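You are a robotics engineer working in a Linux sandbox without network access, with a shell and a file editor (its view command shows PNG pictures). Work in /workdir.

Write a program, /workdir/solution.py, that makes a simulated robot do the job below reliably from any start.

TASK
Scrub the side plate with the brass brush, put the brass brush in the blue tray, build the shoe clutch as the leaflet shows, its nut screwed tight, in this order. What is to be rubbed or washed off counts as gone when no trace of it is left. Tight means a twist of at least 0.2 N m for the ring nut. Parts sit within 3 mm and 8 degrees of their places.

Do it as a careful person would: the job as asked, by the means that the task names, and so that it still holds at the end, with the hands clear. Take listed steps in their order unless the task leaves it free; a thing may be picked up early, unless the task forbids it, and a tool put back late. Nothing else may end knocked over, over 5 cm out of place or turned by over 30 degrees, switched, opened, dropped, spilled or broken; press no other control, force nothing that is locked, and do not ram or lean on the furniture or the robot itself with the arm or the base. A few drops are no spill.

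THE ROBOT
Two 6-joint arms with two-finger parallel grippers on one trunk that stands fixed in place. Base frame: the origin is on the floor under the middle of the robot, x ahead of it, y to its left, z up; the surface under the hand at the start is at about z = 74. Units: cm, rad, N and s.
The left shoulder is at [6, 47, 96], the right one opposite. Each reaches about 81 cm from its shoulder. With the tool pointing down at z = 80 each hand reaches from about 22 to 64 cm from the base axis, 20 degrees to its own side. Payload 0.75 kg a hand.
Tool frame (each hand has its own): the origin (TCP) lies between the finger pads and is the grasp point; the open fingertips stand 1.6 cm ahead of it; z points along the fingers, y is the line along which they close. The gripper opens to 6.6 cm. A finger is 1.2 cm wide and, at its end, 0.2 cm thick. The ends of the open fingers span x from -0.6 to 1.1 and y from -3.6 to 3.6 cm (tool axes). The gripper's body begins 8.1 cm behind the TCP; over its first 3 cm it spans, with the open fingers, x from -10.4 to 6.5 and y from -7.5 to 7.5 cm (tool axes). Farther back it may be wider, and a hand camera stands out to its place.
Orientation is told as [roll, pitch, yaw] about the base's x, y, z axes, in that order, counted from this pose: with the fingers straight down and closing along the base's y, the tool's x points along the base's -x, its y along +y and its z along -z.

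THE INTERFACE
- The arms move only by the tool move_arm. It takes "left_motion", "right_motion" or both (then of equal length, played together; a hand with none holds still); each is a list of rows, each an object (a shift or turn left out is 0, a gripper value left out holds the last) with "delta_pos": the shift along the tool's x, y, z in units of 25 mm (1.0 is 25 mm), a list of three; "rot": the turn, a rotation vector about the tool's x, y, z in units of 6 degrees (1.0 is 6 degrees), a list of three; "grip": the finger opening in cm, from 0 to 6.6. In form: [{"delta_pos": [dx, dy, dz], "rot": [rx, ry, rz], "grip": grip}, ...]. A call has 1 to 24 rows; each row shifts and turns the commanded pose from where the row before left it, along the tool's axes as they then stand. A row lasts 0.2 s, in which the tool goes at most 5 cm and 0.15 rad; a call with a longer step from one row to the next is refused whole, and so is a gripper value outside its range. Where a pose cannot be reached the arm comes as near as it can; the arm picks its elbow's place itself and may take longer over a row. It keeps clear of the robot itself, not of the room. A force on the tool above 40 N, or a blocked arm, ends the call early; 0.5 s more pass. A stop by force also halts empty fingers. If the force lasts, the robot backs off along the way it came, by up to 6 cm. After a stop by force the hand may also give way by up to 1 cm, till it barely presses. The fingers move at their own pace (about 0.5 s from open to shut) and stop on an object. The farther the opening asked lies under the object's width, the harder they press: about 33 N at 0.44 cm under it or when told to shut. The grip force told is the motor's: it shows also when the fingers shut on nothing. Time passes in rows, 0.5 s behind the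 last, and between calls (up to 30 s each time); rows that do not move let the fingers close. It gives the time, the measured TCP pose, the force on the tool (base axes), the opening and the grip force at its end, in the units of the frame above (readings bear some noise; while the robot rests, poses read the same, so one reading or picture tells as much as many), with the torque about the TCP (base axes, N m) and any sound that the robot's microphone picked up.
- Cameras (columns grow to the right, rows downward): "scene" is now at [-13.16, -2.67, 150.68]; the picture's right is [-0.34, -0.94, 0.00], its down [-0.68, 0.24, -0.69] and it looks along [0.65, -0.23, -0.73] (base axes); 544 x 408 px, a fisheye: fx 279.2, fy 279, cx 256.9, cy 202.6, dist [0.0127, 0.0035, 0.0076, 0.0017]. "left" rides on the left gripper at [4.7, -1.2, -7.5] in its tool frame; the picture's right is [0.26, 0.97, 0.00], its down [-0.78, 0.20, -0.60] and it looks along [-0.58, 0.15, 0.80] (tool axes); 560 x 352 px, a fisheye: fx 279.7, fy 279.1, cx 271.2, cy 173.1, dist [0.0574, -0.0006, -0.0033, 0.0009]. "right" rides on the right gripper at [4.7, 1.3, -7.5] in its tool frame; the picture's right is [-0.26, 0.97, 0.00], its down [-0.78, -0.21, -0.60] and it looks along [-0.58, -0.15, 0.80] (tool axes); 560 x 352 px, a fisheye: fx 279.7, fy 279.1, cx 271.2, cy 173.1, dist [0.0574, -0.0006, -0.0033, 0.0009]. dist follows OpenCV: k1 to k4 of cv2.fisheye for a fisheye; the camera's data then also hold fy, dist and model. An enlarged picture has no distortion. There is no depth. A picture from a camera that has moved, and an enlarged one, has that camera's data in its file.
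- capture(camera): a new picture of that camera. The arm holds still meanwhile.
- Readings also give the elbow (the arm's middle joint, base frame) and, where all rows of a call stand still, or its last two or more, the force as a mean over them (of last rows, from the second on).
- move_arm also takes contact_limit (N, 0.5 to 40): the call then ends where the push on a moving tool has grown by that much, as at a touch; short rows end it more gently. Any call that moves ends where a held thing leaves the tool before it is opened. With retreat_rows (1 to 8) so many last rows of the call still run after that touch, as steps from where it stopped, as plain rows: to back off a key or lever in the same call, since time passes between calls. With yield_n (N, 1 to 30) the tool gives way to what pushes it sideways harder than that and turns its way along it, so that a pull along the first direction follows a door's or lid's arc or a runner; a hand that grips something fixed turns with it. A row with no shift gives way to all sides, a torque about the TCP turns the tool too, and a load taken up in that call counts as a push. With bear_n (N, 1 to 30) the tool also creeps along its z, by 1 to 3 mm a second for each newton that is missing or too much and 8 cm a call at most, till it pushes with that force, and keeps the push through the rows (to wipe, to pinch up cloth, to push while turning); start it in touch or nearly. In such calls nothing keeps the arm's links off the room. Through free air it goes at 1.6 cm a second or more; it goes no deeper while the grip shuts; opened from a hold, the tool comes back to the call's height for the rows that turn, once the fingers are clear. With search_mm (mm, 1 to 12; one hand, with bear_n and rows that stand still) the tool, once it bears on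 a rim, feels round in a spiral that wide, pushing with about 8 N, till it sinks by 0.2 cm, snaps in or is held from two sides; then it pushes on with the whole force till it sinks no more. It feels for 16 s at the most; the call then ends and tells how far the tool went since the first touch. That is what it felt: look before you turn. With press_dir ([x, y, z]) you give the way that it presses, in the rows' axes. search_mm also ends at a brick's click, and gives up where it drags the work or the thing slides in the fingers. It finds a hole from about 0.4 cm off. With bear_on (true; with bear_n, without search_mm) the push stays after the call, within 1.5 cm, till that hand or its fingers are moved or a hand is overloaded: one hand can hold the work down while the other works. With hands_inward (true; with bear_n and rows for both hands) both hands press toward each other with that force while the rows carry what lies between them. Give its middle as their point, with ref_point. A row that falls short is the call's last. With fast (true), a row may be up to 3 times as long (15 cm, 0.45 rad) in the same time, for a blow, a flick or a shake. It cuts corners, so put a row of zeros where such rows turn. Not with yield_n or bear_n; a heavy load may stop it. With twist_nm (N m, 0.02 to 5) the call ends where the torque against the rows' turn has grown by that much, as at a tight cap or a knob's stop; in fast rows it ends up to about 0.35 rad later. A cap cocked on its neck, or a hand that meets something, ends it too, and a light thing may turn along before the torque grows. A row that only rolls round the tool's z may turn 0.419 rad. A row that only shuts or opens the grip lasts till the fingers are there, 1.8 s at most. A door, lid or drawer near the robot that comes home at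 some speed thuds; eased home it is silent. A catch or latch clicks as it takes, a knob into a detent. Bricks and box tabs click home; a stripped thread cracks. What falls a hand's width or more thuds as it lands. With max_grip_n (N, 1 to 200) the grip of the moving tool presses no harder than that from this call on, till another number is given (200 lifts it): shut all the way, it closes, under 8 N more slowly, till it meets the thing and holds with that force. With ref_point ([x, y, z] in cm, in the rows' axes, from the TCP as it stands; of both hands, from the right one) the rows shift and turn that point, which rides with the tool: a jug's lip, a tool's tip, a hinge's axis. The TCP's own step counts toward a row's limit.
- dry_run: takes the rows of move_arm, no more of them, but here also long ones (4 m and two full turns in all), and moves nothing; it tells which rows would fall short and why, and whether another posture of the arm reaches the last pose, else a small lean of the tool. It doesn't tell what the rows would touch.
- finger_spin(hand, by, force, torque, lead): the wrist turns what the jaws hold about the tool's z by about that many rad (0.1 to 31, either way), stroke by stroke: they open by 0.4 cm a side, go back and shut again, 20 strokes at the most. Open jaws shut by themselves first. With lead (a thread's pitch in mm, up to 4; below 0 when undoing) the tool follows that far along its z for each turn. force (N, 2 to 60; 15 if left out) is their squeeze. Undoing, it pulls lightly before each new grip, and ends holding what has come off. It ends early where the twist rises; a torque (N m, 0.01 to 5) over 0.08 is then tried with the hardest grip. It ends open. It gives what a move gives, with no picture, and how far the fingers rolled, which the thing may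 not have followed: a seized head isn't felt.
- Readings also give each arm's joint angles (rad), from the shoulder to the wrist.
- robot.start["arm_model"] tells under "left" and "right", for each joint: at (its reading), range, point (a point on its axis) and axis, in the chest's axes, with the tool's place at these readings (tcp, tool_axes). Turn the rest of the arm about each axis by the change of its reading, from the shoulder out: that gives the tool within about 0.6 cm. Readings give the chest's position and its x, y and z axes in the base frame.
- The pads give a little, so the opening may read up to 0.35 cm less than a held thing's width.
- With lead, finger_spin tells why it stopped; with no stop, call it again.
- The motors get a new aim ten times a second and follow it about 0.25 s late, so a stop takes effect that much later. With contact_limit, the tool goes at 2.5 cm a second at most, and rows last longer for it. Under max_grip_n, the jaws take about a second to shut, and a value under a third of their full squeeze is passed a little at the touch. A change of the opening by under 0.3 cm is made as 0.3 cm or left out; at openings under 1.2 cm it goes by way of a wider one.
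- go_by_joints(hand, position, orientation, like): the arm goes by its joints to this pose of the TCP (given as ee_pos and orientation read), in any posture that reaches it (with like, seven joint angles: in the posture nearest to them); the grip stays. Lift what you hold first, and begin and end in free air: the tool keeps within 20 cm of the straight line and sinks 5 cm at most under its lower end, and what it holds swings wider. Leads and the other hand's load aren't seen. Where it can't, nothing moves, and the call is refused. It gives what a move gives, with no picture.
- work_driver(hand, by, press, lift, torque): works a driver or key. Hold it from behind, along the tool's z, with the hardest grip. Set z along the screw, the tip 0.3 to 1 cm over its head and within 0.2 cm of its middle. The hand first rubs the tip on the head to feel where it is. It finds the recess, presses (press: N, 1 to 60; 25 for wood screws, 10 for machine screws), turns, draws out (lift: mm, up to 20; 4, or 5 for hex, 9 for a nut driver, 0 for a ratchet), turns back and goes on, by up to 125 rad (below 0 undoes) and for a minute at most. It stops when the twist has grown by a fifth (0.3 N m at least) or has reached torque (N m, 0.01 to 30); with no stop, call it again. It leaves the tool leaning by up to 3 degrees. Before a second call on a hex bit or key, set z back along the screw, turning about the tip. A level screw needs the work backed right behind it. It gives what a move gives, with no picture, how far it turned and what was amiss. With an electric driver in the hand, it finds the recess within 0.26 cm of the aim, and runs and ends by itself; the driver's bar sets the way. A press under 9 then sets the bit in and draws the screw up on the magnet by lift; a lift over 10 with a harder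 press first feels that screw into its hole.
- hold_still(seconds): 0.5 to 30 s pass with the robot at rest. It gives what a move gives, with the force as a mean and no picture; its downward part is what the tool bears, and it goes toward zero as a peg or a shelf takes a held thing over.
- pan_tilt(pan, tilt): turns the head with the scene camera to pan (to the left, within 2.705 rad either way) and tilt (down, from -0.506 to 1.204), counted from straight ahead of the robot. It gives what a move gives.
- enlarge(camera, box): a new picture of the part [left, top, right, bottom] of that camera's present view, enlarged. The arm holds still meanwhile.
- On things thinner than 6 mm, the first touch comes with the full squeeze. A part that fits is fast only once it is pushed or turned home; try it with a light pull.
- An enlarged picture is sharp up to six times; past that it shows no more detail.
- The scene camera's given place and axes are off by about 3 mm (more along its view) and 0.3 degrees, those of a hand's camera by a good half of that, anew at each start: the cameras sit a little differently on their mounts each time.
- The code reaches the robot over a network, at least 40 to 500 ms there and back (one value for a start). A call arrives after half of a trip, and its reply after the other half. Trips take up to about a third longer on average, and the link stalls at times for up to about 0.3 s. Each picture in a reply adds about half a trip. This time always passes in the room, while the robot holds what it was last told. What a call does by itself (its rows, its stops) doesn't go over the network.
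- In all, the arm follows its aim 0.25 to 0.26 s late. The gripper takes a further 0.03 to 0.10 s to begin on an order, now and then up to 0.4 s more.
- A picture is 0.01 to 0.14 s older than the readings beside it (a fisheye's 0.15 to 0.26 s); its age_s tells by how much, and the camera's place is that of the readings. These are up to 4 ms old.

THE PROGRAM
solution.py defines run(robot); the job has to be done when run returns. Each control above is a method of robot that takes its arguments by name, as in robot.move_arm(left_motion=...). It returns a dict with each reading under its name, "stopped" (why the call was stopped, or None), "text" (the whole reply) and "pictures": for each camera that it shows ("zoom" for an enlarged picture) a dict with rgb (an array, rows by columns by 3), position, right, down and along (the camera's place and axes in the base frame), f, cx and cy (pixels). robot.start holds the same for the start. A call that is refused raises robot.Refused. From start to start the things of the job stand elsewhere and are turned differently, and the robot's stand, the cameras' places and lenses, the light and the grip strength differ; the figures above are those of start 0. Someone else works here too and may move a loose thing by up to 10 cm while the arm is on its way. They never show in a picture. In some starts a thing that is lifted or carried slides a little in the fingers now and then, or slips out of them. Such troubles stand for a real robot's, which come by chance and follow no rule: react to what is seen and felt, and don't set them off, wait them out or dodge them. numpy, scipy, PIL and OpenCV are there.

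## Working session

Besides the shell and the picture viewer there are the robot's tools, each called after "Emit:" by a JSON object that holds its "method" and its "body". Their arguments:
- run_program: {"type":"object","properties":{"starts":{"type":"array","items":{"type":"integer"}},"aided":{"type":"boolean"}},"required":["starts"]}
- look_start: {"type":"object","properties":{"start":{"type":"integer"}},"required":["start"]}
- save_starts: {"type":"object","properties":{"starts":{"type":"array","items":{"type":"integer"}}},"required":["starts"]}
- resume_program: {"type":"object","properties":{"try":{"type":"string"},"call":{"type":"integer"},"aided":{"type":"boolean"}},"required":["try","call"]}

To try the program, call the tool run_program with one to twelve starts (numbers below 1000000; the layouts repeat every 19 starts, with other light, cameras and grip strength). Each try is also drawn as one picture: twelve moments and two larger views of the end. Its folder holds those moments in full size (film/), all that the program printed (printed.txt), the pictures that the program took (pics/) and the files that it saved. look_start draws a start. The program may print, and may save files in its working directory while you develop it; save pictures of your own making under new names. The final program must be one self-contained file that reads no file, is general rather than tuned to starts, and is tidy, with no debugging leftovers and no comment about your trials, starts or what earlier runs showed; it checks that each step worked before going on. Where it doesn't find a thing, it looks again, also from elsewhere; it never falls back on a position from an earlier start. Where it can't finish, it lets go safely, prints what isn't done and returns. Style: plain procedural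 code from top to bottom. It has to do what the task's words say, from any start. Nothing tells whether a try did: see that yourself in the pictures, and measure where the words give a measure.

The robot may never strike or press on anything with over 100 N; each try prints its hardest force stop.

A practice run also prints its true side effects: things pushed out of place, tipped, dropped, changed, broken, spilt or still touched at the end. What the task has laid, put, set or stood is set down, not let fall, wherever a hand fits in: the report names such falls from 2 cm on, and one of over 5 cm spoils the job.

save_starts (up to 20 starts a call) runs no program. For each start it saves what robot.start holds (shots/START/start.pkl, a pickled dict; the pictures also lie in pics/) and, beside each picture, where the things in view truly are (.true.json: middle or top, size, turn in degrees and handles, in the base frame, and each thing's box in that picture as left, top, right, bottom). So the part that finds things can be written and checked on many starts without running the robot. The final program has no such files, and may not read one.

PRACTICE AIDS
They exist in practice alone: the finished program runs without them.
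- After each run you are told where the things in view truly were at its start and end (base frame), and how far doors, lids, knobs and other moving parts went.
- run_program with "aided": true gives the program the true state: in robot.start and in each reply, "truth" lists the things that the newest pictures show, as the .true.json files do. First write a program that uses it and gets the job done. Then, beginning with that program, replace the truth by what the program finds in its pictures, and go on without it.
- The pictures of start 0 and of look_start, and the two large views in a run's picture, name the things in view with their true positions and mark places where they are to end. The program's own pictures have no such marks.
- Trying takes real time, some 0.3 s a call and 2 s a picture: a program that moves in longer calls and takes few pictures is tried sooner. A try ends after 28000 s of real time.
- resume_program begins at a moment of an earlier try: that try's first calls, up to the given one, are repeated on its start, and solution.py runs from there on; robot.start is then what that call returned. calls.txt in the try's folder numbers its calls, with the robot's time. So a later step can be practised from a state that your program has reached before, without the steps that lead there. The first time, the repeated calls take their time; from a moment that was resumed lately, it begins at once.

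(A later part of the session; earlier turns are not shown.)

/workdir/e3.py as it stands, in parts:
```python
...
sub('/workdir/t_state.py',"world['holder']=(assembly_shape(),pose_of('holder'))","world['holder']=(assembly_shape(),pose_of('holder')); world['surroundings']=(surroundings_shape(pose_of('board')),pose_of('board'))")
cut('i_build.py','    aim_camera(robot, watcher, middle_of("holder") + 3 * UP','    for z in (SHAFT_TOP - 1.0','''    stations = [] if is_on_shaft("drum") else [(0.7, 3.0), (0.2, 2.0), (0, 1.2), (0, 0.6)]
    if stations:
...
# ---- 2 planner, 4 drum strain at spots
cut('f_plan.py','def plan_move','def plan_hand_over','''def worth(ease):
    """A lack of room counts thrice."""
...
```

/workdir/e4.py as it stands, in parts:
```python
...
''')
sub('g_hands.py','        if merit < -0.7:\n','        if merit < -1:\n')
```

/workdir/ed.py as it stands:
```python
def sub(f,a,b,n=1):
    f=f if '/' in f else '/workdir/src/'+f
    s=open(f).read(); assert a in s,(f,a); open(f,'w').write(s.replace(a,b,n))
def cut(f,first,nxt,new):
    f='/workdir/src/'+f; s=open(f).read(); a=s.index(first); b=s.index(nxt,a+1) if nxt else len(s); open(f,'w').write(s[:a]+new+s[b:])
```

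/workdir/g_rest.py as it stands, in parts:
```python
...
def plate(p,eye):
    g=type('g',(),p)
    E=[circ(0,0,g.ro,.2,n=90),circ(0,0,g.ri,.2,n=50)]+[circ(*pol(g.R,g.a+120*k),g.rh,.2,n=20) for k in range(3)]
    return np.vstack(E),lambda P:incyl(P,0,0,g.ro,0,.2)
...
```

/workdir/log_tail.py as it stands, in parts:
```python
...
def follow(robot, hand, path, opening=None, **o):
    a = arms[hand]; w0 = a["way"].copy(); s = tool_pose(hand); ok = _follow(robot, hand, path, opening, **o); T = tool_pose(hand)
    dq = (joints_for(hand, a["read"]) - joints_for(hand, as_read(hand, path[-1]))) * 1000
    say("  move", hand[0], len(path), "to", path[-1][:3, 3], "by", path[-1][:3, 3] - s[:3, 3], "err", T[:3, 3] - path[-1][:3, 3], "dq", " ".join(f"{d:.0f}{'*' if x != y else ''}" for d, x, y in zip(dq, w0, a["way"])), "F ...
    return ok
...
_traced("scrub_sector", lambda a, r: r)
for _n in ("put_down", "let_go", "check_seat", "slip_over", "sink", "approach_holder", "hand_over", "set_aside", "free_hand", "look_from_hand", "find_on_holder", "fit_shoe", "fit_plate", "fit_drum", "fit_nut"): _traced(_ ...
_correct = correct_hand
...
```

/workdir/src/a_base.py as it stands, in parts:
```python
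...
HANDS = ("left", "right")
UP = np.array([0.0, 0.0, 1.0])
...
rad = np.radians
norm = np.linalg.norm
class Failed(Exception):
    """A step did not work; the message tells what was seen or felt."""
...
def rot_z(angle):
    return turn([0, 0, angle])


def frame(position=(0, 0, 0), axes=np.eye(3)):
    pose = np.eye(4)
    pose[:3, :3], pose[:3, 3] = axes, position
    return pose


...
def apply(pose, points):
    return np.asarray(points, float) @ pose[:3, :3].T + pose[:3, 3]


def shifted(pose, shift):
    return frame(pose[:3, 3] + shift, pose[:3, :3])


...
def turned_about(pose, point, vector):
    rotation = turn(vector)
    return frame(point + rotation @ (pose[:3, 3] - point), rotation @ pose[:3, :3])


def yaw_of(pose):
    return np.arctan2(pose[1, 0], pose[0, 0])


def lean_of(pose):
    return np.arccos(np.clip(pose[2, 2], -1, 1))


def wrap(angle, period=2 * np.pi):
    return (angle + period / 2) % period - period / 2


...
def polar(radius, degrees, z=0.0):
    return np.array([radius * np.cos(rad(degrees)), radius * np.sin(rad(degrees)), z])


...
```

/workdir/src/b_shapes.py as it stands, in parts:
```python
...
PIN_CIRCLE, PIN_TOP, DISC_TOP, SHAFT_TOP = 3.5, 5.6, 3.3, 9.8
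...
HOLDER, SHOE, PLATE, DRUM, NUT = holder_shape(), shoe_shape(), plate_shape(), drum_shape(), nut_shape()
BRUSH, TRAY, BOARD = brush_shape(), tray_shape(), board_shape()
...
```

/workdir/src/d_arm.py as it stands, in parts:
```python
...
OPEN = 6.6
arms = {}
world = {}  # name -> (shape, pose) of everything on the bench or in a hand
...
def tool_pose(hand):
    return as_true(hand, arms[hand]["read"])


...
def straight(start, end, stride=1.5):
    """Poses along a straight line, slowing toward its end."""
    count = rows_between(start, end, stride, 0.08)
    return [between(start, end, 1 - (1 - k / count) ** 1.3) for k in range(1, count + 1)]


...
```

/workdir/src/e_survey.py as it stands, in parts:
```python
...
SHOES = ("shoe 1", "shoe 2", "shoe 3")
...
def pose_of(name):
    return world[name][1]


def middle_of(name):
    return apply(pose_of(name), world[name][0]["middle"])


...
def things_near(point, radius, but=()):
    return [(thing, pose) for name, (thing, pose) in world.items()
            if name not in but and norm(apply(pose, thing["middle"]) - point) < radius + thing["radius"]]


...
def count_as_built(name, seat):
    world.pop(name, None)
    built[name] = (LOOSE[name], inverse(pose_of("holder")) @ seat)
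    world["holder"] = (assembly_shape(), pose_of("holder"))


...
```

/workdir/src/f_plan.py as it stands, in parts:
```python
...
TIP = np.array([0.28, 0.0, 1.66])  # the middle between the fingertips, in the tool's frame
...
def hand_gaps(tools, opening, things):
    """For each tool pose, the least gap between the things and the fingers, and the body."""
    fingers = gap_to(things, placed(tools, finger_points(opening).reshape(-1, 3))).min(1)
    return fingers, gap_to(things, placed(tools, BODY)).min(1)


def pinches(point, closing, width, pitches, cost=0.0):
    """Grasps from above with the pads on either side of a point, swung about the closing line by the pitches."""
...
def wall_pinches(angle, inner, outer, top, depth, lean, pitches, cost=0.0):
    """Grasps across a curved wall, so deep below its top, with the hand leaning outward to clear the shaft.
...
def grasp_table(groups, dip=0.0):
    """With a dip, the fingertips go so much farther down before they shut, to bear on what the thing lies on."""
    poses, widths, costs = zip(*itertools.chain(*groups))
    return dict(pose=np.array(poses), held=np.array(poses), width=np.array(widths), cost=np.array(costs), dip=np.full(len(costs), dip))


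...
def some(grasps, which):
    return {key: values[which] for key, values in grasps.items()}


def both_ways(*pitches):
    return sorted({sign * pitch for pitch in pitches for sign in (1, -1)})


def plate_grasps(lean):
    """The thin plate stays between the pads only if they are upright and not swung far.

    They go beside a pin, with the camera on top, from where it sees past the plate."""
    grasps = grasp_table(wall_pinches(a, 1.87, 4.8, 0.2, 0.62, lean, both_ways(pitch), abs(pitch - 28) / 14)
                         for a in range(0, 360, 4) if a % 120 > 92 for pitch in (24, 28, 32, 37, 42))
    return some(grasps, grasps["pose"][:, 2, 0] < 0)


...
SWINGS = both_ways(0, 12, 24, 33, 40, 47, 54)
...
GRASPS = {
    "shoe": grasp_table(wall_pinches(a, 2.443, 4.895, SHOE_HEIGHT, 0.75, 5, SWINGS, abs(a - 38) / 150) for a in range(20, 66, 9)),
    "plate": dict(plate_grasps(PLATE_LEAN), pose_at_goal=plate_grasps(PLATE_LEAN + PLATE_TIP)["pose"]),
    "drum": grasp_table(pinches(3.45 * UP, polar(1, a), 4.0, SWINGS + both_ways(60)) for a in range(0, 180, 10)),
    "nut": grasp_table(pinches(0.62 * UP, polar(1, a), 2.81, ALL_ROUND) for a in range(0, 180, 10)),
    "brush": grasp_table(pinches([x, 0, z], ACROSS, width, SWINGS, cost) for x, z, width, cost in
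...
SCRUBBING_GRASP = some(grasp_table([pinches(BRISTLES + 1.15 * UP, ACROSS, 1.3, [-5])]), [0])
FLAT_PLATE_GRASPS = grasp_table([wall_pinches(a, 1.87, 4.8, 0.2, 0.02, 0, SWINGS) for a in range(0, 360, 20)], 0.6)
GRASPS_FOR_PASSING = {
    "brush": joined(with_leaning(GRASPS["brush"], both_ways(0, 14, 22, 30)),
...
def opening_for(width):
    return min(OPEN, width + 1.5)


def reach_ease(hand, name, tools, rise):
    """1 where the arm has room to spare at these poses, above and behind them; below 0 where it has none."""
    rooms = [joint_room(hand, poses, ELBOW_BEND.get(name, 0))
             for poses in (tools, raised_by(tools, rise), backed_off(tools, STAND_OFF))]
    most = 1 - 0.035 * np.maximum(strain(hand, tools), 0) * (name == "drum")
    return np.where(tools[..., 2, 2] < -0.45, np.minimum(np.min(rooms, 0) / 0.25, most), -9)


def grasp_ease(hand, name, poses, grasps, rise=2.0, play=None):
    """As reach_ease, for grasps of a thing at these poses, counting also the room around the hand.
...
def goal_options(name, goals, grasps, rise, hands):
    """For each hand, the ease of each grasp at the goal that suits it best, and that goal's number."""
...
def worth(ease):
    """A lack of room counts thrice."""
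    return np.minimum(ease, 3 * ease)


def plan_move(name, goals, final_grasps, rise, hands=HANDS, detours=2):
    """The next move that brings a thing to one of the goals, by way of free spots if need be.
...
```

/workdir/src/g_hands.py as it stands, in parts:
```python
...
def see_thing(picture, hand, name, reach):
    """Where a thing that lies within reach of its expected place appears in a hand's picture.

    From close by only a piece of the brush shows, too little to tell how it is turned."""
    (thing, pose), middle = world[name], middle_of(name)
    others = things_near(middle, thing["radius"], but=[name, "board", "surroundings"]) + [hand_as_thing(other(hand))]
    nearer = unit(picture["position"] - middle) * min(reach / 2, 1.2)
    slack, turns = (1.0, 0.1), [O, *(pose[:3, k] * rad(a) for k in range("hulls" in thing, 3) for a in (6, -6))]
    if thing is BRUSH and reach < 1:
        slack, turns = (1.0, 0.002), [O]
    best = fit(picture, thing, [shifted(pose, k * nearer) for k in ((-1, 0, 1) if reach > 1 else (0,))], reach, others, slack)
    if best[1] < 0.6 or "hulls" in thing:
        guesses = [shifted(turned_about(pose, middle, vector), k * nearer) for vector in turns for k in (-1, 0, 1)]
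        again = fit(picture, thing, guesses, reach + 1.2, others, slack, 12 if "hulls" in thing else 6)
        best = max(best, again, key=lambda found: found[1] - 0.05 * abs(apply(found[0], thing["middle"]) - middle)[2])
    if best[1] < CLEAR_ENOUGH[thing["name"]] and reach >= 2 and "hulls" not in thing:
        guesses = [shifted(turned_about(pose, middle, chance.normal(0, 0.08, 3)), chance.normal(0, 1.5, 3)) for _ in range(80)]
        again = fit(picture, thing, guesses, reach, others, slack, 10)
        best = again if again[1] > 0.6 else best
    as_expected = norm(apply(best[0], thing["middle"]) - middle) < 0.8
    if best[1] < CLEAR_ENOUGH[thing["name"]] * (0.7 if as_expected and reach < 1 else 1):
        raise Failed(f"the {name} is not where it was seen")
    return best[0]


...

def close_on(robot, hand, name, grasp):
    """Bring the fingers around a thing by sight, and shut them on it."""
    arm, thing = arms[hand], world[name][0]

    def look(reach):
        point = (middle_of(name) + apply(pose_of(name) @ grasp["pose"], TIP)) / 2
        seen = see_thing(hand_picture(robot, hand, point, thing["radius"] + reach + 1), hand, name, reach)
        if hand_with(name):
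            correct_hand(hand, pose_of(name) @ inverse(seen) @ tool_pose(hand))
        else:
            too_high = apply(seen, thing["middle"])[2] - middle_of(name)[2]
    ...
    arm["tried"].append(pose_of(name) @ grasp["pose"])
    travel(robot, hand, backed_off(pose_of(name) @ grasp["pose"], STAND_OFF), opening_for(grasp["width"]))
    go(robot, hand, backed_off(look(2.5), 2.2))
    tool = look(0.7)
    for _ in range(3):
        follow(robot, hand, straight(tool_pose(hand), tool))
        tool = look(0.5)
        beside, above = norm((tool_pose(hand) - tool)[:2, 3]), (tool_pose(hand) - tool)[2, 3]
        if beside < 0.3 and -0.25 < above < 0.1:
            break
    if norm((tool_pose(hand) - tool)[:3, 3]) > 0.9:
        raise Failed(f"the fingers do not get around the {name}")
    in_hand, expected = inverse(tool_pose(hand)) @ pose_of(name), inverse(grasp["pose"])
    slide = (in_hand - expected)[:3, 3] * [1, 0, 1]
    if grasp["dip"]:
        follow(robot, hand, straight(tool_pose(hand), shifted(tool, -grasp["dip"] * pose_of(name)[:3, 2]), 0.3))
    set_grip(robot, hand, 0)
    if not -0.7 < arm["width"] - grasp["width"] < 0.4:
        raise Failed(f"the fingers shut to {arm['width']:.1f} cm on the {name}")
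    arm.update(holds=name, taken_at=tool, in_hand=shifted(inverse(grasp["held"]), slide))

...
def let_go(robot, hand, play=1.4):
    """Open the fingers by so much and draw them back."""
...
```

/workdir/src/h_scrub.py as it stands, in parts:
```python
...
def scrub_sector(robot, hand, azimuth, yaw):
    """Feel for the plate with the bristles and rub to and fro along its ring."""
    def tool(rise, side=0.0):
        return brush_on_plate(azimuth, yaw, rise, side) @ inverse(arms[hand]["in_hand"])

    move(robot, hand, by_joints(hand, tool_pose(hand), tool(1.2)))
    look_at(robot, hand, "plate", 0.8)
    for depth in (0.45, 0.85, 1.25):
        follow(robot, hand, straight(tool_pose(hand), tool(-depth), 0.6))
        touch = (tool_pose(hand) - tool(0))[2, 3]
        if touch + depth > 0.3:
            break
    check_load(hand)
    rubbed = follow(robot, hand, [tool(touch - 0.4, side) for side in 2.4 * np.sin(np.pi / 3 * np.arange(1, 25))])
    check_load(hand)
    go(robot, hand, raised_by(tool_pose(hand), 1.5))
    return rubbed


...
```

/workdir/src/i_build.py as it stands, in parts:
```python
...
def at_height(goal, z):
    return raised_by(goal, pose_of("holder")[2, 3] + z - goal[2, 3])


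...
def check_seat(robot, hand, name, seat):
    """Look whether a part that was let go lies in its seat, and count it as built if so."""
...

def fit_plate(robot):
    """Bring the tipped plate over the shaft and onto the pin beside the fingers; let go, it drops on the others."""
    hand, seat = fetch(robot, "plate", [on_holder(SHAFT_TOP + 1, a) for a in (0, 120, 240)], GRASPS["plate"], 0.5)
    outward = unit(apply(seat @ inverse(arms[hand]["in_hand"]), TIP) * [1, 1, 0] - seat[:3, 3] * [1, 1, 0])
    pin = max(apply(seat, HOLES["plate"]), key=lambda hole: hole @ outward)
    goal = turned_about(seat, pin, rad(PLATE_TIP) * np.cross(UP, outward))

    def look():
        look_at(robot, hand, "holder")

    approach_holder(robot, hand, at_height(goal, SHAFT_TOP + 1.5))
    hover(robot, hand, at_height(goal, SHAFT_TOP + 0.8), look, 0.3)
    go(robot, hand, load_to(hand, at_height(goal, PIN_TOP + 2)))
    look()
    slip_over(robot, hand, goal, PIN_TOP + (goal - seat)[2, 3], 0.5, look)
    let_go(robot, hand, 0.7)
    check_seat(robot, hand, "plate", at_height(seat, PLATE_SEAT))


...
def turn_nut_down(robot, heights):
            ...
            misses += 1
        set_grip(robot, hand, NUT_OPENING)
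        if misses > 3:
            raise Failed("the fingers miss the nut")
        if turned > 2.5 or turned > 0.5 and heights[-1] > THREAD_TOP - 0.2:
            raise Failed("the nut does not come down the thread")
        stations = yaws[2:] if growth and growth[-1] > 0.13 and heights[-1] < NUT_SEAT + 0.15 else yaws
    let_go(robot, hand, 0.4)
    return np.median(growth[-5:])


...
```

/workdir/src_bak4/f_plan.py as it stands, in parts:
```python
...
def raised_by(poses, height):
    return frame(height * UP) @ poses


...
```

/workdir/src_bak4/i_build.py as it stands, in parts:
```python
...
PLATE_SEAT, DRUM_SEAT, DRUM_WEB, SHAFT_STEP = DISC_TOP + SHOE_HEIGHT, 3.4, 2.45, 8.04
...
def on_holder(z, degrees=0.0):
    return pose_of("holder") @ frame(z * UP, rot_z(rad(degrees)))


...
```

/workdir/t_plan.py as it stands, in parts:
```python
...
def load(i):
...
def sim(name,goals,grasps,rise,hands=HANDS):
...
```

```bash
cd /workdir && cat mkstate.py; echo ------; cat t_state.py; echo ------; cat ed.py; echo -----; cat fake.py | head -150; cat lg.sh
```

```text
import sys,pickle,base64,zlib
from dev import *
run,n=sys.argv[1],int(sys.argv[2])
st=looks(run)[n]['state']
def plain(x):
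    if isinstance(x,np.ndarray): return ('A',x.tolist())
    if isinstance(x,dict): return {k:plain(v) for k,v in x.items()}
    if isinstance(x,(list,tuple)): return [plain(v) for v in x]
    if isinstance(x,np.generic): return x.item()
    return x
open('state.py','w').write('_STATE = '+repr(plain(st))+'''
def _unplain(x):
    if isinstance(x, tuple): return np.array(x[1])
    if isinstance(x, dict): return {k: _unplain(v) for k, v in x.items()}
    if isinstance(x, list): return [_unplain(v) for v in x]
    return x
def restore(robot):
    st = _unplain(_STATE); sh = dict(holder=HOLDER, shoe=SHOE, plate=PLATE, drum=DRUM, nut=NUT, brush=BRUSH, tray=TRAY, board=BOARD, surroundings=SURROUNDINGS)
    for n, (t, p) in st["world"].items(): world[n] = (sh[t], p)
    for n, (t, p) in st["built"].items(): built[n] = (sh[t], p)
    world["holder"] = (assembly_shape(), pose_of("holder"))
    for h, a in st["arms"].items(): arms[h] = dict(a, lens=robot.capture(camera=h)["pictures"][h])
    head["lens"] = robot.capture(camera="scene")["pictures"]["scene"]
''')
------
from dev import *
import dev
def restore(run,n):
    L=looks(run); n=max(k for k in L if k<=n); st=L[n]['state']
    world.clear(); built.clear(); arms.clear(); arms.update(st['arms'])
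    built.update({k:(SH[t],p) for k,(t,p) in st['built'].items()})
    world.update({k:(SH[t],p) for k,(t,p) in st['world'].items()}); world['holder']=(assembly_shape(),pose_of('holder')); world['surroundings']=(surroundings_shape(pose_of('board')),pose_of('board'))
    for a in arms.values(): a['tried']=[]
    return L
def explain(name,goals,grasps,rise,top=3):
    F=goal_options(name,goals,grasps,rise,HANDS); G=grasps.get('pose_at_goal',grasps['pose'])
    for h in HANDS:
        e,g=F[h]; print(h,'offset',arms[h]['offset'],'twist',np.degrees(turn_vector(arms[h]['twist'])).round(1))
        here=grasp_ease(h,name,pose_of(name),grasps)
        for k in np.argsort(grasps['cost']-e)[:top]:
            T=goals[g[k]]@G[k]; f,b=hand_gaps(T[None],grasps['width'][k]+.15,things_near(O,np.inf,but=[name]))
            print(f"  k{k} goal{g[k]} ease {e[k]:.2f} here {here[k]:.2f} cost {grasps['cost'][k]:.2f} reach {reach_ease(h,name,T,rise):.2f} p{np.degrees(np.arccos(-T[2,2])):.0f} fing {f[0]:.2f} body {b[0]:.1f}",*[joints_for(h,as_read(h,x))[[1,2,4]] for x in (T,raised_by(T,rise),backed_off(T,4.5))])
------
def sub(f,a,b,n=1):
    f=f if '/' in f else '/workdir/src/'+f
    s=open(f).read(); assert a in s,(f,a); open(f,'w').write(s.replace(a,b,n))
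def cut(f,first,nxt,new):
    f='/workdir/src/'+f; s=open(f).read(); a=s.index(first); b=s.index(nxt,a+1) if nxt else len(s); open(f,'w').write(s[:a]+new+s[b:])
-----
"""Offline stand-in: ideal kinematics, blank pictures, fits return their guess."""
import sys,os,pickle,glob,time,numpy as np
from scipy.spatial.transform import Rotation
os.makedirs('/tmp/fake'+sys.argv[1],exist_ok=True); os.chdir('/tmp/fake'+sys.argv[1])
for f in ('looks.pkl',):
    if os.path.exists(f): os.remove(f)
i=int(sys.argv[1]); G={}
exec(compile(open('/workdir/solution.py').read(),'solution.py','exec'),G)
g=type('g',(),{'__getattr__':lambda s,k:G[k]})()
start=pickle.load(open(f'/workdir/shots/{i}/start.pkl','rb'))
pics=[e.get('pic',e) for e in pickle.load(open(sorted(glob.glob(f'/workdir/runs/00[67]_start{i%19}/log.pkl'))[-1],'rb'))]
class R:
    class Refused(Exception): pass
    def __init__(s):
        s.start=start; s.t=0; s.calls=0; s.pics=0
        s.T={h:g.frame(start[h+'_ee_pos'],Rotation.from_euler('xyz',start[h+'_orientation']).as_matrix()@g.TOOL_DOWN) for h in g.HANDS}; s.w={h:6.6 for h in g.HANDS}
    def reply(s,text='',**k):
        s.calls+=1; s.t+=.3; r=dict(t=s.t,stopped=None,text=text,**k)
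        for h,T in s.T.items():
            q=g.joints_for(h,T)+np.array([1.5,10,-1,-1,6,5])*0e-3; T=g.pose_for(h,q)
            r.update({h+'_ee_pos':T[:3,3].tolist(),h+'_orientation':Rotation.from_matrix(T[:3,:3]@g.TOOL_DOWN).as_euler('xyz').tolist(),h+'_grip_width':s.w[h],h+'_contact_force':[0,0,0],h+'_torque':[0,0,0],h+'_grip_force':0})
        return r
    def move_arm(s,**k):
        text=''; n=0
        for h in g.HANDS:
            rows=k.get(h+'_motion',[]); assert len(rows)<=24; n=max(n,len(rows))
            for row in rows:
                d=np.array(row.get('delta_pos',[0,0,0]))*2.5; w=np.array(row.get('rot',[0,0,0]))*np.radians(6); m=3 if k.get('fast') else 1
                assert np.linalg.norm(d)<=5*m and np.linalg.norm(w)<=.15*m,(d,w)
                s.T[h]=s.T[h]@g.frame(d,g.turn(w)); q=g.joints_for(h,s.T[h])
                if (q<g.JOINT_LOW-.2).any() or (q>g.JOINT_HIGH+.1).any() or q[2]<.01: text='out of reach'; print('REACH',h,q.round(2))
                if 'grip' in row:
                    s.w[h]=row['grip']
                    if row['grip']==0:
                        tip=g.apply(s.T[h],g.TIP); n_=min((x for x in g.world if x in g.LOOSE),key=lambda x:g.gap_to([g.world[x]],tip[None])[0])
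                        s.w[h]=dict(shoe=2.35,plate=2.8,drum=3.8,nut=2.6,brush=1.4)[g.world[n_][0]['name']]
        s.t+=.2*n+.5; return s.reply(text)
    def dry_run(s,**k): return s.reply("ok")
    def pan_tilt(s,**k): return s.reply()
    def hold_still(s,seconds): s.t+=seconds; return s.reply()
    def capture(s,camera): s.pics+=1; return s.reply(pictures={camera:pics[0] if camera=='scene' else start['pictures'][camera]})
    def enlarge(s,camera,box): s.pics+=1; return s.reply(pictures={'zoom':dict(pics[1],f=400.,rgb=pics[1]['rgb'].copy())})
real=G['survey']; done=[]
def survey(robot):
    if done: r.pics+=5; return
    done.append(1); z=G['zoom']
    G['zoom']=lambda robot,camera,lens,point,radius: pics[1] if radius>40 else min(pics[1:],key=lambda p:np.abs(g.project(p,point)-272).max() if p is not pics[1] else 272-radius*p['f']/100*.8)
    real(robot); G['zoom']=z
    G['fit']=lambda picture,thing,guesses,*a,**k:(guesses[len(guesses)//2],.8)
    G['refine']=lambda picture,thing,pose,*a,**k:(pose,.8)
G['survey']=survey; G['rusty_sectors']=lambda robot: np.zeros(6,bool)
if len(sys.argv)>2: exec(sys.argv[2],G)
r=R(); t0=time.time(); G['run'](r); print('sim',round(r.t),'calls',r.calls,'pics',r.pics,'cpu',round(time.time()-t0),'real min',round((2.3*(r.t+time.time()-t0)+.3*r.calls+2*r.pics)/60))
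#!/bin/bash
# lg.sh run first last : compact log
awk -v a=$2 -v b=$3 '{n=substr($1,2)+0; if(n>=a&&n<=b)print}' runs/$1/log.txt | grep -v "    hand [lr] off\|    fit \|> survey" | sed -E 's/ dq .* F / F /; s/ tz.* g/ g/; s/ +/ /g; s/\[ /[/g; s/ \]/]/g' | cut -c1-${4:-150}
```

```bash
cd /workdir && ./lg.sh 016_start66 375 420 170 | head -90; sed -n '385,402p' runs/016_start66/calls.txt | cut -c1-150
```

```text
[376 507] move r 5 to [50.54 -9.61 86.48] by [-0.41 -0.25 -0.83] err [-0.01 -0.02 -0.08] F [0. 1. 3.] w2.89 e1.01 s3 g33.0 
[377 507] misfit z10.60 [-0.03 -0.11 -0.09] [-0.02 -0.08 -0.09] [-0.05 -0.08 -0.12] r [0.4 -0.1 -0.3]
[378 508] move r 2 to [50.54 -9.61 83.49] by [0.05 0.08 -2.88] err [-0.02 -0.02 0.06] F [1. -0. 3.] w2.89 e1.03 s3 g32.1 
[379 508] slip_over right 6.207320541239303 0.5
[380 510] move r 5 to [50.54 -9.61 82.5] by [0.18 -0.04 -1.06] err [0.04 0.07 -0.] F [1. 1. 4.] w2.89 e1.02 s3 g32.7 
[381 510] misfit z6.61 [0.03 0.07 -0.07] [-0.01 0.01 0.02] [0.06 0.02 -0.03] r [0.5 0.7 0.7]
[382 512] move r 5 to [50.54 -9.61 82.49] by [-0.07 0. 0.03] err [-0.07 0.08 -0.08] F [1. 1. 4.] w2.89 e1.03 s3 g33.1 
[383 512] misfit z6.61 [-0.07 0.05 -0.02] [0.03 0.22 -0.1] [-0.16 0.21 -0.03] r [-0.7 -0.5 -2.]
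[384 514] move r 5 to [50.53 -9.61 82.49] by [0.17 -0.25 0.03] err [-0.01 -0.18 -0.04] F [-2. -3. 3.] w2.89 e1.04 s3 g32.5 
[385 514] misfit z6.61 [-0.04 -0.14 -0.17] [-0.12 -0.27 -0.1] [0.03 -0.27 -0.12] r [0.2 0.7 1.5]
[386 516] move r 5 to [50.53 -9.61 82.49] by [-0.04 0.28 0.11] err [0.06 0.09 0.13] F [1. 0. 4.] w2.89 e1.03 s3 g32.8 
[387 516] misfit z6.61 [0.08 0.05 0.19] [0.1 0.08 0.17] [0.06 0.08 0.17] r [0. -0.3 -0.4]
[388 518] move r 5 to [50.54 -9.61 82.49] by [-0.06 -0.09 -0.16] err [0.03 0.11 -0.06] F [2. 1. 3.] w2.89 e1.03 s3 g33.5 
[389 518] misfit z6.61 [-0. 0.14 -0.01] [-0.02 0.11 -0.02] [0.02 0.11 -0.03] r [0.1 -0.2 0.4]
[389 518] sink right
[390 520] move r 3 to [50.55 -9.5 81.58] by [0. 0. -0.88] err [-0.04 -0.04 0.04] F [-0. 0. 5.] w2.89 e1.04 s3 g33.2 
[391 520] misfit z5.71 [-0.08 0.17 0.04] [-0.14 0.06 0.2] [-0.03 0.08 0.06] r [1.3 1. 1.2]
[391 520] let_go right 0.7
[393 523] move r 3 to [49.17 -9.6 85.36] by [-1.34 0.03 3.73] err [0.06 -0.1 0.35] F [12. 11. -6.] w3.59 e1.08 s2 g0.1 
[393 523] check_seat right plate
[394 523] misfit z4.80 [-0.28 0.19 0.98] [-0.4 -0.02 0.86] [-0.12 0.02 0.21] r [6.3 -4.7 2.3]
[394 523] check_seat FAILED the plate lies 0.4 cm beside and 1.0 cm above its seat
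[394 523] fit_plate FAILED the plate lies 0.4 cm beside and 1.0 cm above its seat
[394 523] FAILED STEP fit_next_part Failed('the plate lies 0.4 cm beside and 1.0 cm above its seat')
[394 523] free_hand left
[394 523] free_hand right
[394 523] let_go right 0.8
[396 526] move r 3 to [47.83 -9.7 89.44] by [-1.35 0.03 3.73] err [-0.01 -0.08 0.37] F [12. 12. -4.] w4.39 e1.09 s1 g0.0 
[397 529] move r 12 to [28. -44. 98.] by [-19.81 -34.23 8.19] err [-0.34 -0.18 0.09] F [7. 1. 0.] w4.39 e2.06 s-30 g0.0 
[397 529] survey
[400 529] find_on_holder plate
[400 529] fit_above
[400 529] -> fit_above 0.5 cpu0.8
[401 529] ===== fit_next_part
[401 529] fit_plate
[401 529] plan_move plate 0.5
[401 529] -> plan_move right merit -2.61 p33>p32 to [52.66 -6.77 86.] yaw -120 goal True cpu0.8
[401 529] fit_plate FAILED no hand can take the plate where it is to go
[401 529] FAILED STEP fit_next_part Failed('no hand can take the plate where it is to go')
[401 529] free_hand left
[401 529] free_hand right
[401 529] survey
[404 529] find_on_holder plate
[404 529] fit_above
[404 529] -> fit_above 0.55 cpu0.9
[405 529] ===== fit_next_part
[405 529] fit_plate
[405 529] plan_move plate 0.5
[405 529] -> plan_move right merit -2.57 p33>p32 to [52.68 -6.75 86.] yaw -120 goal True cpu0.8
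[405 529] fit_plate FAILED no hand can take the plate where it is to go
[405 529] FAILED STEP fit_next_part Failed('no hand can take the plate where it is to go')
[405 529] free_hand left
[405 529] free_hand right
[405 529] survey
[408 529] find_on_holder plate
[408 529] fit_above
[408 529] -> fit_above 0.5 cpu0.9
[409 529] ===== fit_next_part
[409 529] fit_plate
[409 529] plan_move plate 0.5
[409 529] -> plan_move right merit -2.61 p33>p32 to [52.68 -6.75 86.] yaw -120 goal True cpu0.8
[409 529] fit_plate FAILED no hand can take the plate where it is to go
[409 529] FAILED STEP fit_next_part Failed('no hand can take the plate where it is to go')
[409 529] free_hand left
[409 529] free_hand right
[409 529] survey
[412 529] find_on_holder plate
[412 529] fit_above
[412 529] -> fit_above 1.35 cpu0.8
[413 529] ===== fit_next_part
[413 529] fit_plate
[413 529] plan_move plate 0.5
[413 529] -> plan_move left merit -1.64 p36>p37 to [51.85 -6.76 86.] yaw -0 goal True cpu0.8
[413 529] fit_plate FAILED no hand can take the plate where it is to go
[413 529] FAILED STEP fit_next_part Failed('no hand can take the plate where it is to go')
[413 529] free_hand left
[413 529] free_hand right
[413 529] survey
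[416 529] find_on_holder plate
[416 529] fit_above
[416 529] -> fit_above 0.5 cpu0.8
[417 529] ===== fit_next_part
[417 529] fit_plate
[417 529] plan_move plate 0.5
[417 529] -> plan_move right merit -2.61 p33>p32 to [52.66 -6.77 86.] yaw -120 goal True cpu0.7
[417 529] fit_plate FAILED no hand can take the plate where it is to go
[417 529] FAILED STEP fit_next_part Failed('no hand can take the plate where it is to go')
[417 529] free_hand left
[417 529] free_hand right
[417 529] survey
385 514.3 s enlarge
386 516.3 s move_arm
387 516.4 s enlarge
388 518.4 s move_arm
389 518.5 s enlarge
390 519.9 s move_arm
391 520.0 s enlarge
392 521.2 s move_arm
393 522.6 s move_arm
394 522.7 s enlarge
395 524.3 s move_arm
396 525.6 s move_arm
397 528.9 s move_arm
398 528.9 s enlarge
399 529.1 s enlarge
400 529.6 s enlarge
401 530.8 s enlarge
402 532.0 s enlarge
```

```bash
cd /workdir && cp -r src src_bak10 && cat > /tmp/e1.py <<'EOF'
import sys; sys.path.insert(0,'/workdir')
from ed import *
# 1 plate hover
sub('g_hands.py','''    From close by only a piece of the brush shows, too little to tell how it is turned."""''',
'''    From close by, too little of the brush shows to tell how it is turned, and so of the holder behind a held plate."""''')
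sub('g_hands.py','''    if thing is BRUSH and reach < 1:
        slack, turns = (1.0, 0.002), [O]
''','''    if reach < 1 and (thing is BRUSH or arms[hand]["holds"] == "plate"):
        slack, turns = (1.0, 0.002 if thing is BRUSH else 0.005), [O]
''')
# 2 split close_on
sub('g_hands.py','''def close_on(robot, hand, name, grasp):
    """Bring the fingers around a thing by sight, and shut them on it."""
''','''def feel_down(robot, hand, tool):
    """Aim ever lower than a pose till the soft arm shows a touch. Gives how high above the pose that is."""
    for depth in (0.45, 0.85, 1.25):
        follow(robot, hand, straight(tool_pose(hand), raised_by(tool, -depth), 0.6))
        touch = (tool_pose(hand) - tool)[2, 3]
        if touch + depth > 0.3:
            break
    return touch


def reach_for(robot, hand, name, grasp):
    """Bring the open fingers to a grasp by sight. Gives the tool's pose for that grasp."""
''')
sub('g_hands.py','''        if beside < 0.3 and -0.25 < above < 0.1:
            break
    if norm((tool_pose(hand) - tool)[:3, 3]) > 0.9:
        raise Failed(f"the fingers do not get around the {name}")
    in_hand, expected''','''        if beside < 0.3 and -0.25 < above < (0.05 if thing is PLATE else 0.1):
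            break
    if np.hypot(beside, above) > 0.9 or thing is PLATE and above > 0.35:
        raise Failed(f"the fingers do not get around the {name}")
    return tool


def close_on(robot, hand, name, grasp):
    """Bring the fingers around a thing and shut them on it."""
    arm, tool = arms[hand], reach_for(robot, hand, name, grasp)
    in_hand, expected''')
sub('h_scrub.py','''    for depth in (0.45, 0.85, 1.25):
        follow(robot, hand, straight(tool_pose(hand), tool(-depth), 0.6))
        touch = (tool_pose(hand) - tool(0))[2, 3]
        if touch + depth > 0.3:
            break
''','''    touch = feel_down(robot, hand, tool(0))
''')
# 3 plate grasps
cut('f_plan.py','    They go beside a pin, with','    return some(grasps','''    They go beside a pin and past the shoe's lining, with the camera on top, from where it sees past the plate."""
    grasps = grasp_table(wall_pinches(hole + best + off, 1.87, 4.8, 0.2, 0.72, lean, [side * pitch], abs(pitch - 28) / 14 + abs(off) / 40)
                         for hole in (0, 120, 240) for side, best in ((1, 100), (-1, 104)) for off in (-2, 1, 4, 7, 10)
                         for pitch in (24, 28, 32, 37, 42))
''')
# 4
sub('f_plan.py','''FLAT_PLATE_GRASPS = grasp_table([wall_pinches(a, 1.87, 4.8, 0.2, 0.02, 0, SWINGS) for a in range(0, 360, 20)], 0.6)
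''','''FLAT_PLATE_GRASPS = grasp_table([wall_pinches(a, 1.87, 4.8, 0.2, 0.02, 0, [pitch], abs(pitch) / 40)
                                 for a in range(0, 360, 20) for pitch in SWINGS], 0.6)
FINGERTIPS_ON_PLATE = grasp_table(pinches((0.5 + 0.48 * abs(np.sin(rad(pitch)))) * UP, polar(1, a), OPEN, [pitch], abs(a % 60 - 30) / 100)
                                  for a in range(0, 180, 10) if abs(a % 60 - 30) < 15 for pitch in SWINGS)
''')
# 5
sub('i_build.py','return np.median(growth[-5:])','return sorted(growth)[-2]')
sub('i_build.py','''def fit_plate(robot):
    """Bring the tipped plate over the shaft and onto the pin beside the fingers; let go, it drops on the others."""
''','''def rub_plate_home(robot):
    """Slide a plate that lies on the ends of the pins about under the fingertips, till its holes find them."""
    pose = pose_of("plate")
    seat = min((on_holder(PIN_TOP, a) for a in (0, 120, 240)), key=lambda seat: norm(seat - pose))
    shift, yaw = (seat - pose)[:3, 3] * [1, 1, 0], wrap(yaw_of(seat) - yaw_of(pose))
    ease = {hand: np.minimum(*(grasp_ease(hand, "plate", place, FINGERTIPS_ON_PLATE) for place in (pose, seat))) for hand in HANDS}
    hand, k = max(itertools.product(HANDS, range(len(ease["left"]))), key=lambda way: ease[way[0]][way[1]] - FINGERTIPS_ON_PLATE["cost"][way[1]])
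    if ease[hand][k] < -0.3:
        raise Failed("no hand can reach the plate on the pins")
    tool = raised_by(reach_for(robot, hand, "plate", some(FINGERTIPS_ON_PLATE, k)), -0.3)
    pressing, path = raised_by(tool, feel_down(robot, hand, tool) - 0.4), []
    for share in np.linspace(0, 1, 72):
        lined_up, swell = min(6 * share, 1), np.sin(np.pi * share)
        turned = turned_about(pressing, middle_of("plate"), (lined_up * yaw + swell * rad(6) * np.sin(27 * share)) * UP)
        path.append(shifted(turned, lined_up * shift + polar(0.6 * swell, 6 * 360 * share)))
    follow(robot, hand, path)
    let_go(robot, hand, 0)
    check_seat(robot, hand, "plate", at_height(seat, PLATE_SEAT))


def fit_plate(robot):
    """Bring the tipped plate over the shaft and onto the pin beside the fingers; let go, it drops on the others."""
    if norm((middle_of("plate") - middle_of("holder"))[:2]) < 1.8 and lean_of(pose_of("plate")) < rad(20):
        return rub_plate_home(robot)
''')
sub('/workdir/log_tail.py','"fit_plate", ','"fit_plate", "rub_plate_home", "reach_for", ')
EOF
python3 /tmp/e1.py && python3 build.py log_tail.py && cat t_plan.py && cat dev.py | head -60
```

```text
2334 lines
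from dev import *
import dev,json,os
def load(i):
    world.clear(); built.clear()
    s=pickle.load(open(f'shots/{i}/start.pkl','rb'))
    class R: start=s
    wake_arms(R)
    T=json.load(open(f'shots/{i}/pics/000_scene.true.json'))['things']
    f=sorted(glob.glob(f'runs/00[67]_start{i}/log.pkl'))[-1]; pics=[e.get('pic',e) for e in pickle.load(open(f,'rb'))]
    def z(robot,camera,lens,point,radius):
        if radius>40: return pics[1]
        return min(pics[1:],key=lambda p:np.abs(project(p,point)-272).max() if p is not pics[1] else 272-radius*p['f']/100*.8)
    head['lens']=pics[0]; dev.zoom=z; survey(None)
def desc(name,p):
    m,h,g,to,fin=p; T=to@g['pose']; P=pose_of(name)@g['pose']
    pit=lambda T:f"{np.degrees(np.arccos(-T[2,2])):.0f}{'f' if T[2,0]>.1 else ''}"
    return f"{h[0]} {m:.2f} p{pit(P)}>{pit(T)}"+('' if fin else f" via({to[0,3]:.0f},{to[1,3]:.0f})")
def sim(name,goals,grasps,rise,hands=HANDS):
    out=[]
    for k in range(3):
        p=plan_move(name,goals,grasps,rise,hands)
        if p[0]<-.6: out.append('FAIL'); break
        out.append(desc(name,p)); world[name]=(world[name][0],p[3])
        if p[4]: break
    else: out.append('LOOP')
    return name+': '+', '.join(out)
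if __name__=='__main__':
  for i in [int(a) for a in sys.argv[1:]]:
    load(i); H=pose_of('holder'); t0=time.time(); out=[]; world.pop('brush')
    for k,n in enumerate(SHOES):
        out.append(sim(n,[H@frame(3.9*UP,rot_z(rad(120*k)))],GRASPS['shoe'],3.0)); world[n]=(SHOE,H@frame(DISC_TOP*UP,rot_z(rad(120*k))))
    out.append(sim('plate',[H@frame(10.8*UP,rot_z(rad(120*k))) for k in range(3)],GRASPS['plate'],0.5)); world.pop('plate')
    out.append(sim('drum',[H@frame(3.4*UP,rot_z(rad(a))) for a in range(0,360,10)],GRASPS['drum'],9.0))
    out.append(sim('nut',[H@posed_at(NUT,8.8*UP,rot_z(rad(a))@w) for a in range(0,360,10) for w in (UPRIGHT,OVERTURNED)],GRASPS['nut'],2.5))
    print(i,f'{time.time()-t0:.0f}s',' | '.join(out))
import glob,pickle,sys,time
for f in sorted(glob.glob('/workdir/src/[a-y]_*.py')): exec(compile(open(f).read(),f,'exec'))
def overlay(pic,items,k=1.5,others=()):
    im=cv2.resize(np.ascontiguousarray(pic['rgb']),None,fx=k,fy=k,interpolation=cv2.INTER_CUBIC)
    for j,(thing,pose) in enumerate(items):
        E=visible_edges(pic,thing,pose,[x for i,x in enumerate(items) if i!=j]+list(others))
        for u in project(pic,apply(pose,E[:,:3])): cv2.circle(im,(int((u[0]+.5)*k*8-4),int((u[1]+.5)*k*8-4)),8,[(0,255,0),(255,255,0),(0,255,255),(255,0,255)][j%4],-1,cv2.LINE_AA,3)
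    return im
def sheet(ims,out='/workdir/v/a.png',cols=3,size=560):
    ims=[cv2.resize(im,(size,int(size*im.shape[0]/im.shape[1])),interpolation=cv2.INTER_AREA) for im in ims]
    h=max(i.shape[0] for i in ims); W=np.zeros((h*((len(ims)+cols-1)//cols),size*cols,3),np.uint8)
    for j,im in enumerate(ims): W[j//cols*h:j//cols*h+im.shape[0],j%cols*size:j%cols*size+size]=im
    cv2.imwrite(out,W[...,::-1])
def label(im,text):
    im=np.ascontiguousarray(im).copy(); cv2.putText(im,text,(5,24),0,im.shape[1]/900,(255,255,0),2); return im
def rpose(r,h): return frame(r[h+'_ee_pos'],Rotation.from_euler('xyz',r[h+'_orientation']).as_matrix()@TOOL_DOWN)
np.set_printoptions(precision=2,suppress=True,linewidth=160)
def looks(run):
    L={}; f=open(f'/workdir/runs/{run}/looks.pkl','rb')
    while True:
        try: r=pickle.load(f)
        except EOFError: break
        if 'pic' in r:
            r['pic']['rgb']=cv2.imdecode(r['pic']['jpg'],1); r['fits']=[]; r['pic'].update({'mask':r['pic']['mask']>0} if 'mask' in r['pic'] else {}); L[r['n']]=r
        elif r['fit'] in L: L[r['fit']]['fits'].append((r['name'],camera_pose(L[r['fit']]['pic'])@r['pose'],r['q']))
    return L
SH=dict(holder=HOLDER,shoe=SHOE,plate=PLATE,drum=DRUM,nut=NUT,brush=BRUSH,tray=TRAY,board=BOARD,surroundings=surroundings_shape(frame((47.8,0,BOARD_Z))))
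def show(run,ns,cols=3,size=560,fits=True):
    L=looks(run); ims=[]
    for n in ns:
        r=L[n]; best={}
        for nm,p,q in r['fits']:
            if q>=best.get(nm,(0,0))[1]: best[nm]=(p,q)
        ims.append(label(overlay(r['pic'],[(SH[nm],p) for nm,(p,q) in best.items()] if fits else []),f"{n} "+" ".join(f"{nm} {q:.2f}" for nm,(p,q) in best.items())))
    sheet(ims,cols=cols,size=size)
```

```bash
cd /workdir && cat > t_plan2.py <<'EOF'
from t_plan import *
import dev
old=grasp_table(wall_pinches(a, 1.87, 4.8, 0.2, 0.62, 2, both_ways(pitch), abs(pitch - 28) / 14) for a in range(0, 360, 4) if a % 120 > 92 for pitch in (24, 28, 32, 37, 42))
old2=grasp_table(wall_pinches(a, 1.87, 4.8, 0.2, 0.62, 12, both_ways(pitch), abs(pitch - 28) / 14) for a in range(0, 360, 4) if a % 120 > 92 for pitch in (24, 28, 32, 37, 42))
k=old['pose'][:,2,0]<0; OLD=dict(some(old,k),pose_at_goal=old2['pose'][k])
for i in [int(a) for a in sys.argv[1:]]:
    try: load(i)
    except Exception as e: print(i,'n/a'); continue
    H=pose_of('holder'); world.pop('brush')
    for k,n in enumerate(SHOES): count_as_built(n,H@frame(DISC_TOP*UP,rot_z(rad(120*k))))
    P=world['plate']; out=[]
    for G in (OLD,GRASPS['plate']):
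        world['plate']=P
        p=plan_move('plate',[H@frame(10.8*UP,rot_z(rad(120*k))) for k in range(3)],G,0.5); t=apply(p[2]['pose'],TIP)
        out.append(f"a{np.degrees(np.arctan2(t[1],t[0]))%120:.0f} "+sim('plate',[H@frame(10.8*UP,rot_z(rad(120*k))) for k in range(3)],G,0.5))
    print(i,' || '.join(out))
EOF
(python3 t_plan2.py 0 1 2 3 4 5 6 7 8 > /tmp/a.txt 2>&1 &  python3 t_plan2.py 9 10 11 12 13 14 15 16 17 18 > /tmp/b.txt 2>&1; wait); cat /tmp/a.txt /tmp/b.txt
```

```text
0 a100 plate: l 1.39 p28>28 || a106 plate: l 1.37 p28>28
1 a92 plate: l 1.00 p28>28 || a97 plate: l 0.85 p28>28
2 a100 plate: l 1.39 p28>28 || a106 plate: l 1.37 p28>28
3 a100 plate: l 1.39 p28>28 || a106 plate: l 1.37 p28>28
4 a100 plate: l 1.39 p28>28 || a100 plate: l 1.37 p28>28
5 a92 plate: l 1.39 p28>28 || a100 plate: l 1.35 p28>28
6 a0 plate: r 0.77 p28>28 || a115 plate: r 0.29 p28>28
7 a0 plate: r 1.28 p28>28 || a97 plate: r 0.98 p28>28
8 a100 plate: l 1.39 p28>28 || a100 plate: l 1.37 p28>28
9 a0 plate: r 1.36 p28>28 || a109 plate: r 0.98 p28>28
10 a92 plate: l 1.39 p28>28 || a100 plate: l 1.37 p28>28
11 a92 plate: l 1.04 p28>28 || a97 plate: l 0.89 p28>28
12 a100 plate: l 1.39 p28>28 || a106 plate: l 1.37 p28>28
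13 n/a
14 a92 plate: l 0.97 p28>28 || a97 plate: l 0.81 p28>28
15 a100 plate: l 1.39 p28>28 || a106 plate: l 1.37 p28>28
16 n/a
17 n/a
18 a92 plate: l 1.00 p28>28 || a97 plate: l 0.87 p28>28
```

```bash
cd /workdir && cat t_p3.py | head -40; cat > /tmp/t.py <<'EOF'
import sys; sys.path.insert(0,'/workdir')
from t_plan import *
for i in (6,9,1):
    load(i); H=pose_of('holder'); world.pop('brush')
    for k,n in enumerate(SHOES): count_as_built(n,H@frame(DISC_TOP*UP,rot_z(rad(120*k))))
    goals=[H@frame(10.8*UP,rot_z(rad(120*k))) for k in range(3)]; G=GRASPS['plate']
    F=goal_options('plate',goals,G,0.5,HANDS)
    rows=[]
    for h in HANDS:
        e,g=F[h]; here=grasp_ease(h,'plate',pose_of('plate'),G); rh=reach_ease(h,'plate',pose_of('plate')@G['pose'],2.0)
        for k in range(len(e)):
            t=apply(G['pose'][k],TIP); f,b=hand_gaps((pose_of('plate')@G['pose'][k])[None],opening_for(G['width'][k]),things_near(O,np.inf,but=['plate']))
            rows.append((worth(min(e[k],here[k]))+.45*(here[k]>=min(e[k],0))-G['cost'][k],h,f"a{np.degrees(np.arctan2(t[1],t[0])):.0f} p{np.degrees(np.arccos(-G['pose'][k][2,2])):.0f} there {e[k]:.2f} here {here[k]:.2f} reach {rh[k]:.2f} f{f[0]:.2f} b{b[0]:.1f} cost {G['cost'][k]:.2f}"))
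    print(i); [print('  ',f'{m:.2f}',h,s) for m,h,s in sorted(rows,reverse=True)[:6]]
EOF
python3 /tmp/t.py
```

```text
from dev import *
shoes=[(SHOE,frame(DISC_TOP*UP,rot_z(rad(a)))) for a in (0,120,240)]
dense=lambda w: np.array([[(x,s*(w/2+y),TIP[2]-b) for b in np.arange(0,6.7,.15) for x in np.linspace(-0.205-0.36*b,0.757+0.21*b,12) for y in (0.02+0.096*b,min(0.29+0.42*b,2.8))] for s in (1,-1)])
for depth in (0.62,0.8):
  for pitch in (24,28,37):
    for sg in (1,-1):
        row=[]
        for a in range(92,140,4):
            g=[x for x in wall_pinches(a,1.87,4.8,.2,depth,PLATE_LEAN,[sg*pitch]) if x[0][2,0]<0][0]
            seat=frame(); out=unit(apply(g[0],TIP)*[1,1,0]); pin=max(HOLES['plate'],key=lambda h:h@out)
            goal=turned_about(seat,pin,rad(PLATE_TIP)*np.cross(UP,out)); goal=raised_by(goal,PIN_TOP-.5)
            P=apply(goal@g[0],dense(g[1]-.15).reshape(-1,3))
            row.append(f"{a}:{gap_to(shoes,P).min():.2f}/{gap_to([(HOLDER,np.eye(4))],P).min():.2f}")
        print(depth,sg*pitch,' '.join(row))
6
   0.29 right a-125 p28 there 0.48 here 0.14 reach 0.14 f0.72 b4.9 cost 0.31
   0.28 right a108 p32 there 0.44 here 0.93 reach 0.93 f0.72 b4.3 cost 0.61
   0.22 right a105 p32 there 0.30 here 0.88 reach 0.88 f0.72 b4.3 cost 0.53
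   0.21 right a109 p28 there 0.07 here 0.70 reach 0.70 f0.72 b4.8 cost 0.31
   0.19 right a104 p37 there 0.65 here 0.79 reach 0.79 f0.72 b4.2 cost 0.91
   0.14 right a101 p37 there 0.53 here 0.93 reach 0.93 f0.72 b4.6 cost 0.83
9
   0.98 right a109 p28 there 0.84 here 1.00 reach 1.00 f0.72 b4.8 cost 0.31
   0.96 right a97 p28 there 0.62 here 0.99 reach 0.99 f0.72 b5.3 cost 0.11
   0.96 right a-125 p28 there 1.00 here 0.81 reach 0.81 f0.72 b5.1 cost 0.31
   0.96 right a106 p28 there 0.74 here 1.00 reach 1.00 f0.72 b4.8 cost 0.23
   0.95 right a-128 p28 there 1.00 here 0.73 reach 0.73 f0.72 b5.0 cost 0.23
   0.94 right a-131 p28 there 0.93 here 0.64 reach 0.64 f0.72 b4.9 cost 0.16
1
   0.85 left a97 p28 there 0.50 here 1.00 reach 1.00 f0.72 b4.9 cost 0.11
   0.85 left a-23 p28 there 0.50 here 0.97 reach 0.97 f0.72 b3.9 cost 0.11
   0.80 left a100 p28 there 0.43 here 1.00 reach 1.00 f0.72 b4.8 cost 0.08
   0.80 left a-20 p28 there 0.43 here 0.83 reach 0.83 f0.72 b4.0 cost 0.08
   0.66 left a96 p32 there 0.62 here 1.00 reach 1.00 f0.72 b4.7 cost 0.41
   0.66 left a-24 p32 there 0.62 here 0.88 reach 0.88 f0.72 b3.7 cost 0.41
```

```bash
cd /workdir && sed -i 's/for depth in (0.62,0.8)/for depth in (0.72,)/; s/range(92,140,4)/range(95,125,3)/; s/for pitch in (24,28,37)/for pitch in (28,37)/' t_p3.py && python3 t_p3.py
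```

```text
0.72 28 95:0.06/0.11 98:0.09/0.11 101:0.06/0.11 104:0.03/0.11 107:0.00/0.11 110:0.00/0.11 113:0.00/0.11 116:0.00/0.11 119:0.00/0.11 122:-0.07/0.11
0.72 -28 95:-0.09/0.10 98:0.10/0.10 101:0.08/0.10 104:-0.00/0.10 107:-0.00/0.11 110:0.00/0.11 113:0.00/0.11 116:0.00/0.11 119:0.00/0.11 122:0.00/0.11
0.72 37 95:0.03/0.14 98:0.09/0.14 101:0.04/0.14 104:-0.00/0.14 107:-0.02/0.14 110:-0.01/0.14 113:-0.01/0.14 116:-0.01/0.14 119:-0.02/0.14 122:-0.04/0.14
0.72 -37 95:-0.07/0.13 98:0.04/0.13 101:0.10/0.14 104:0.02/0.14 107:-0.02/0.14 110:-0.02/0.14 113:-0.02/0.14 116:-0.02/0.14 119:-0.02/0.14 122:-0.01/0.14
```

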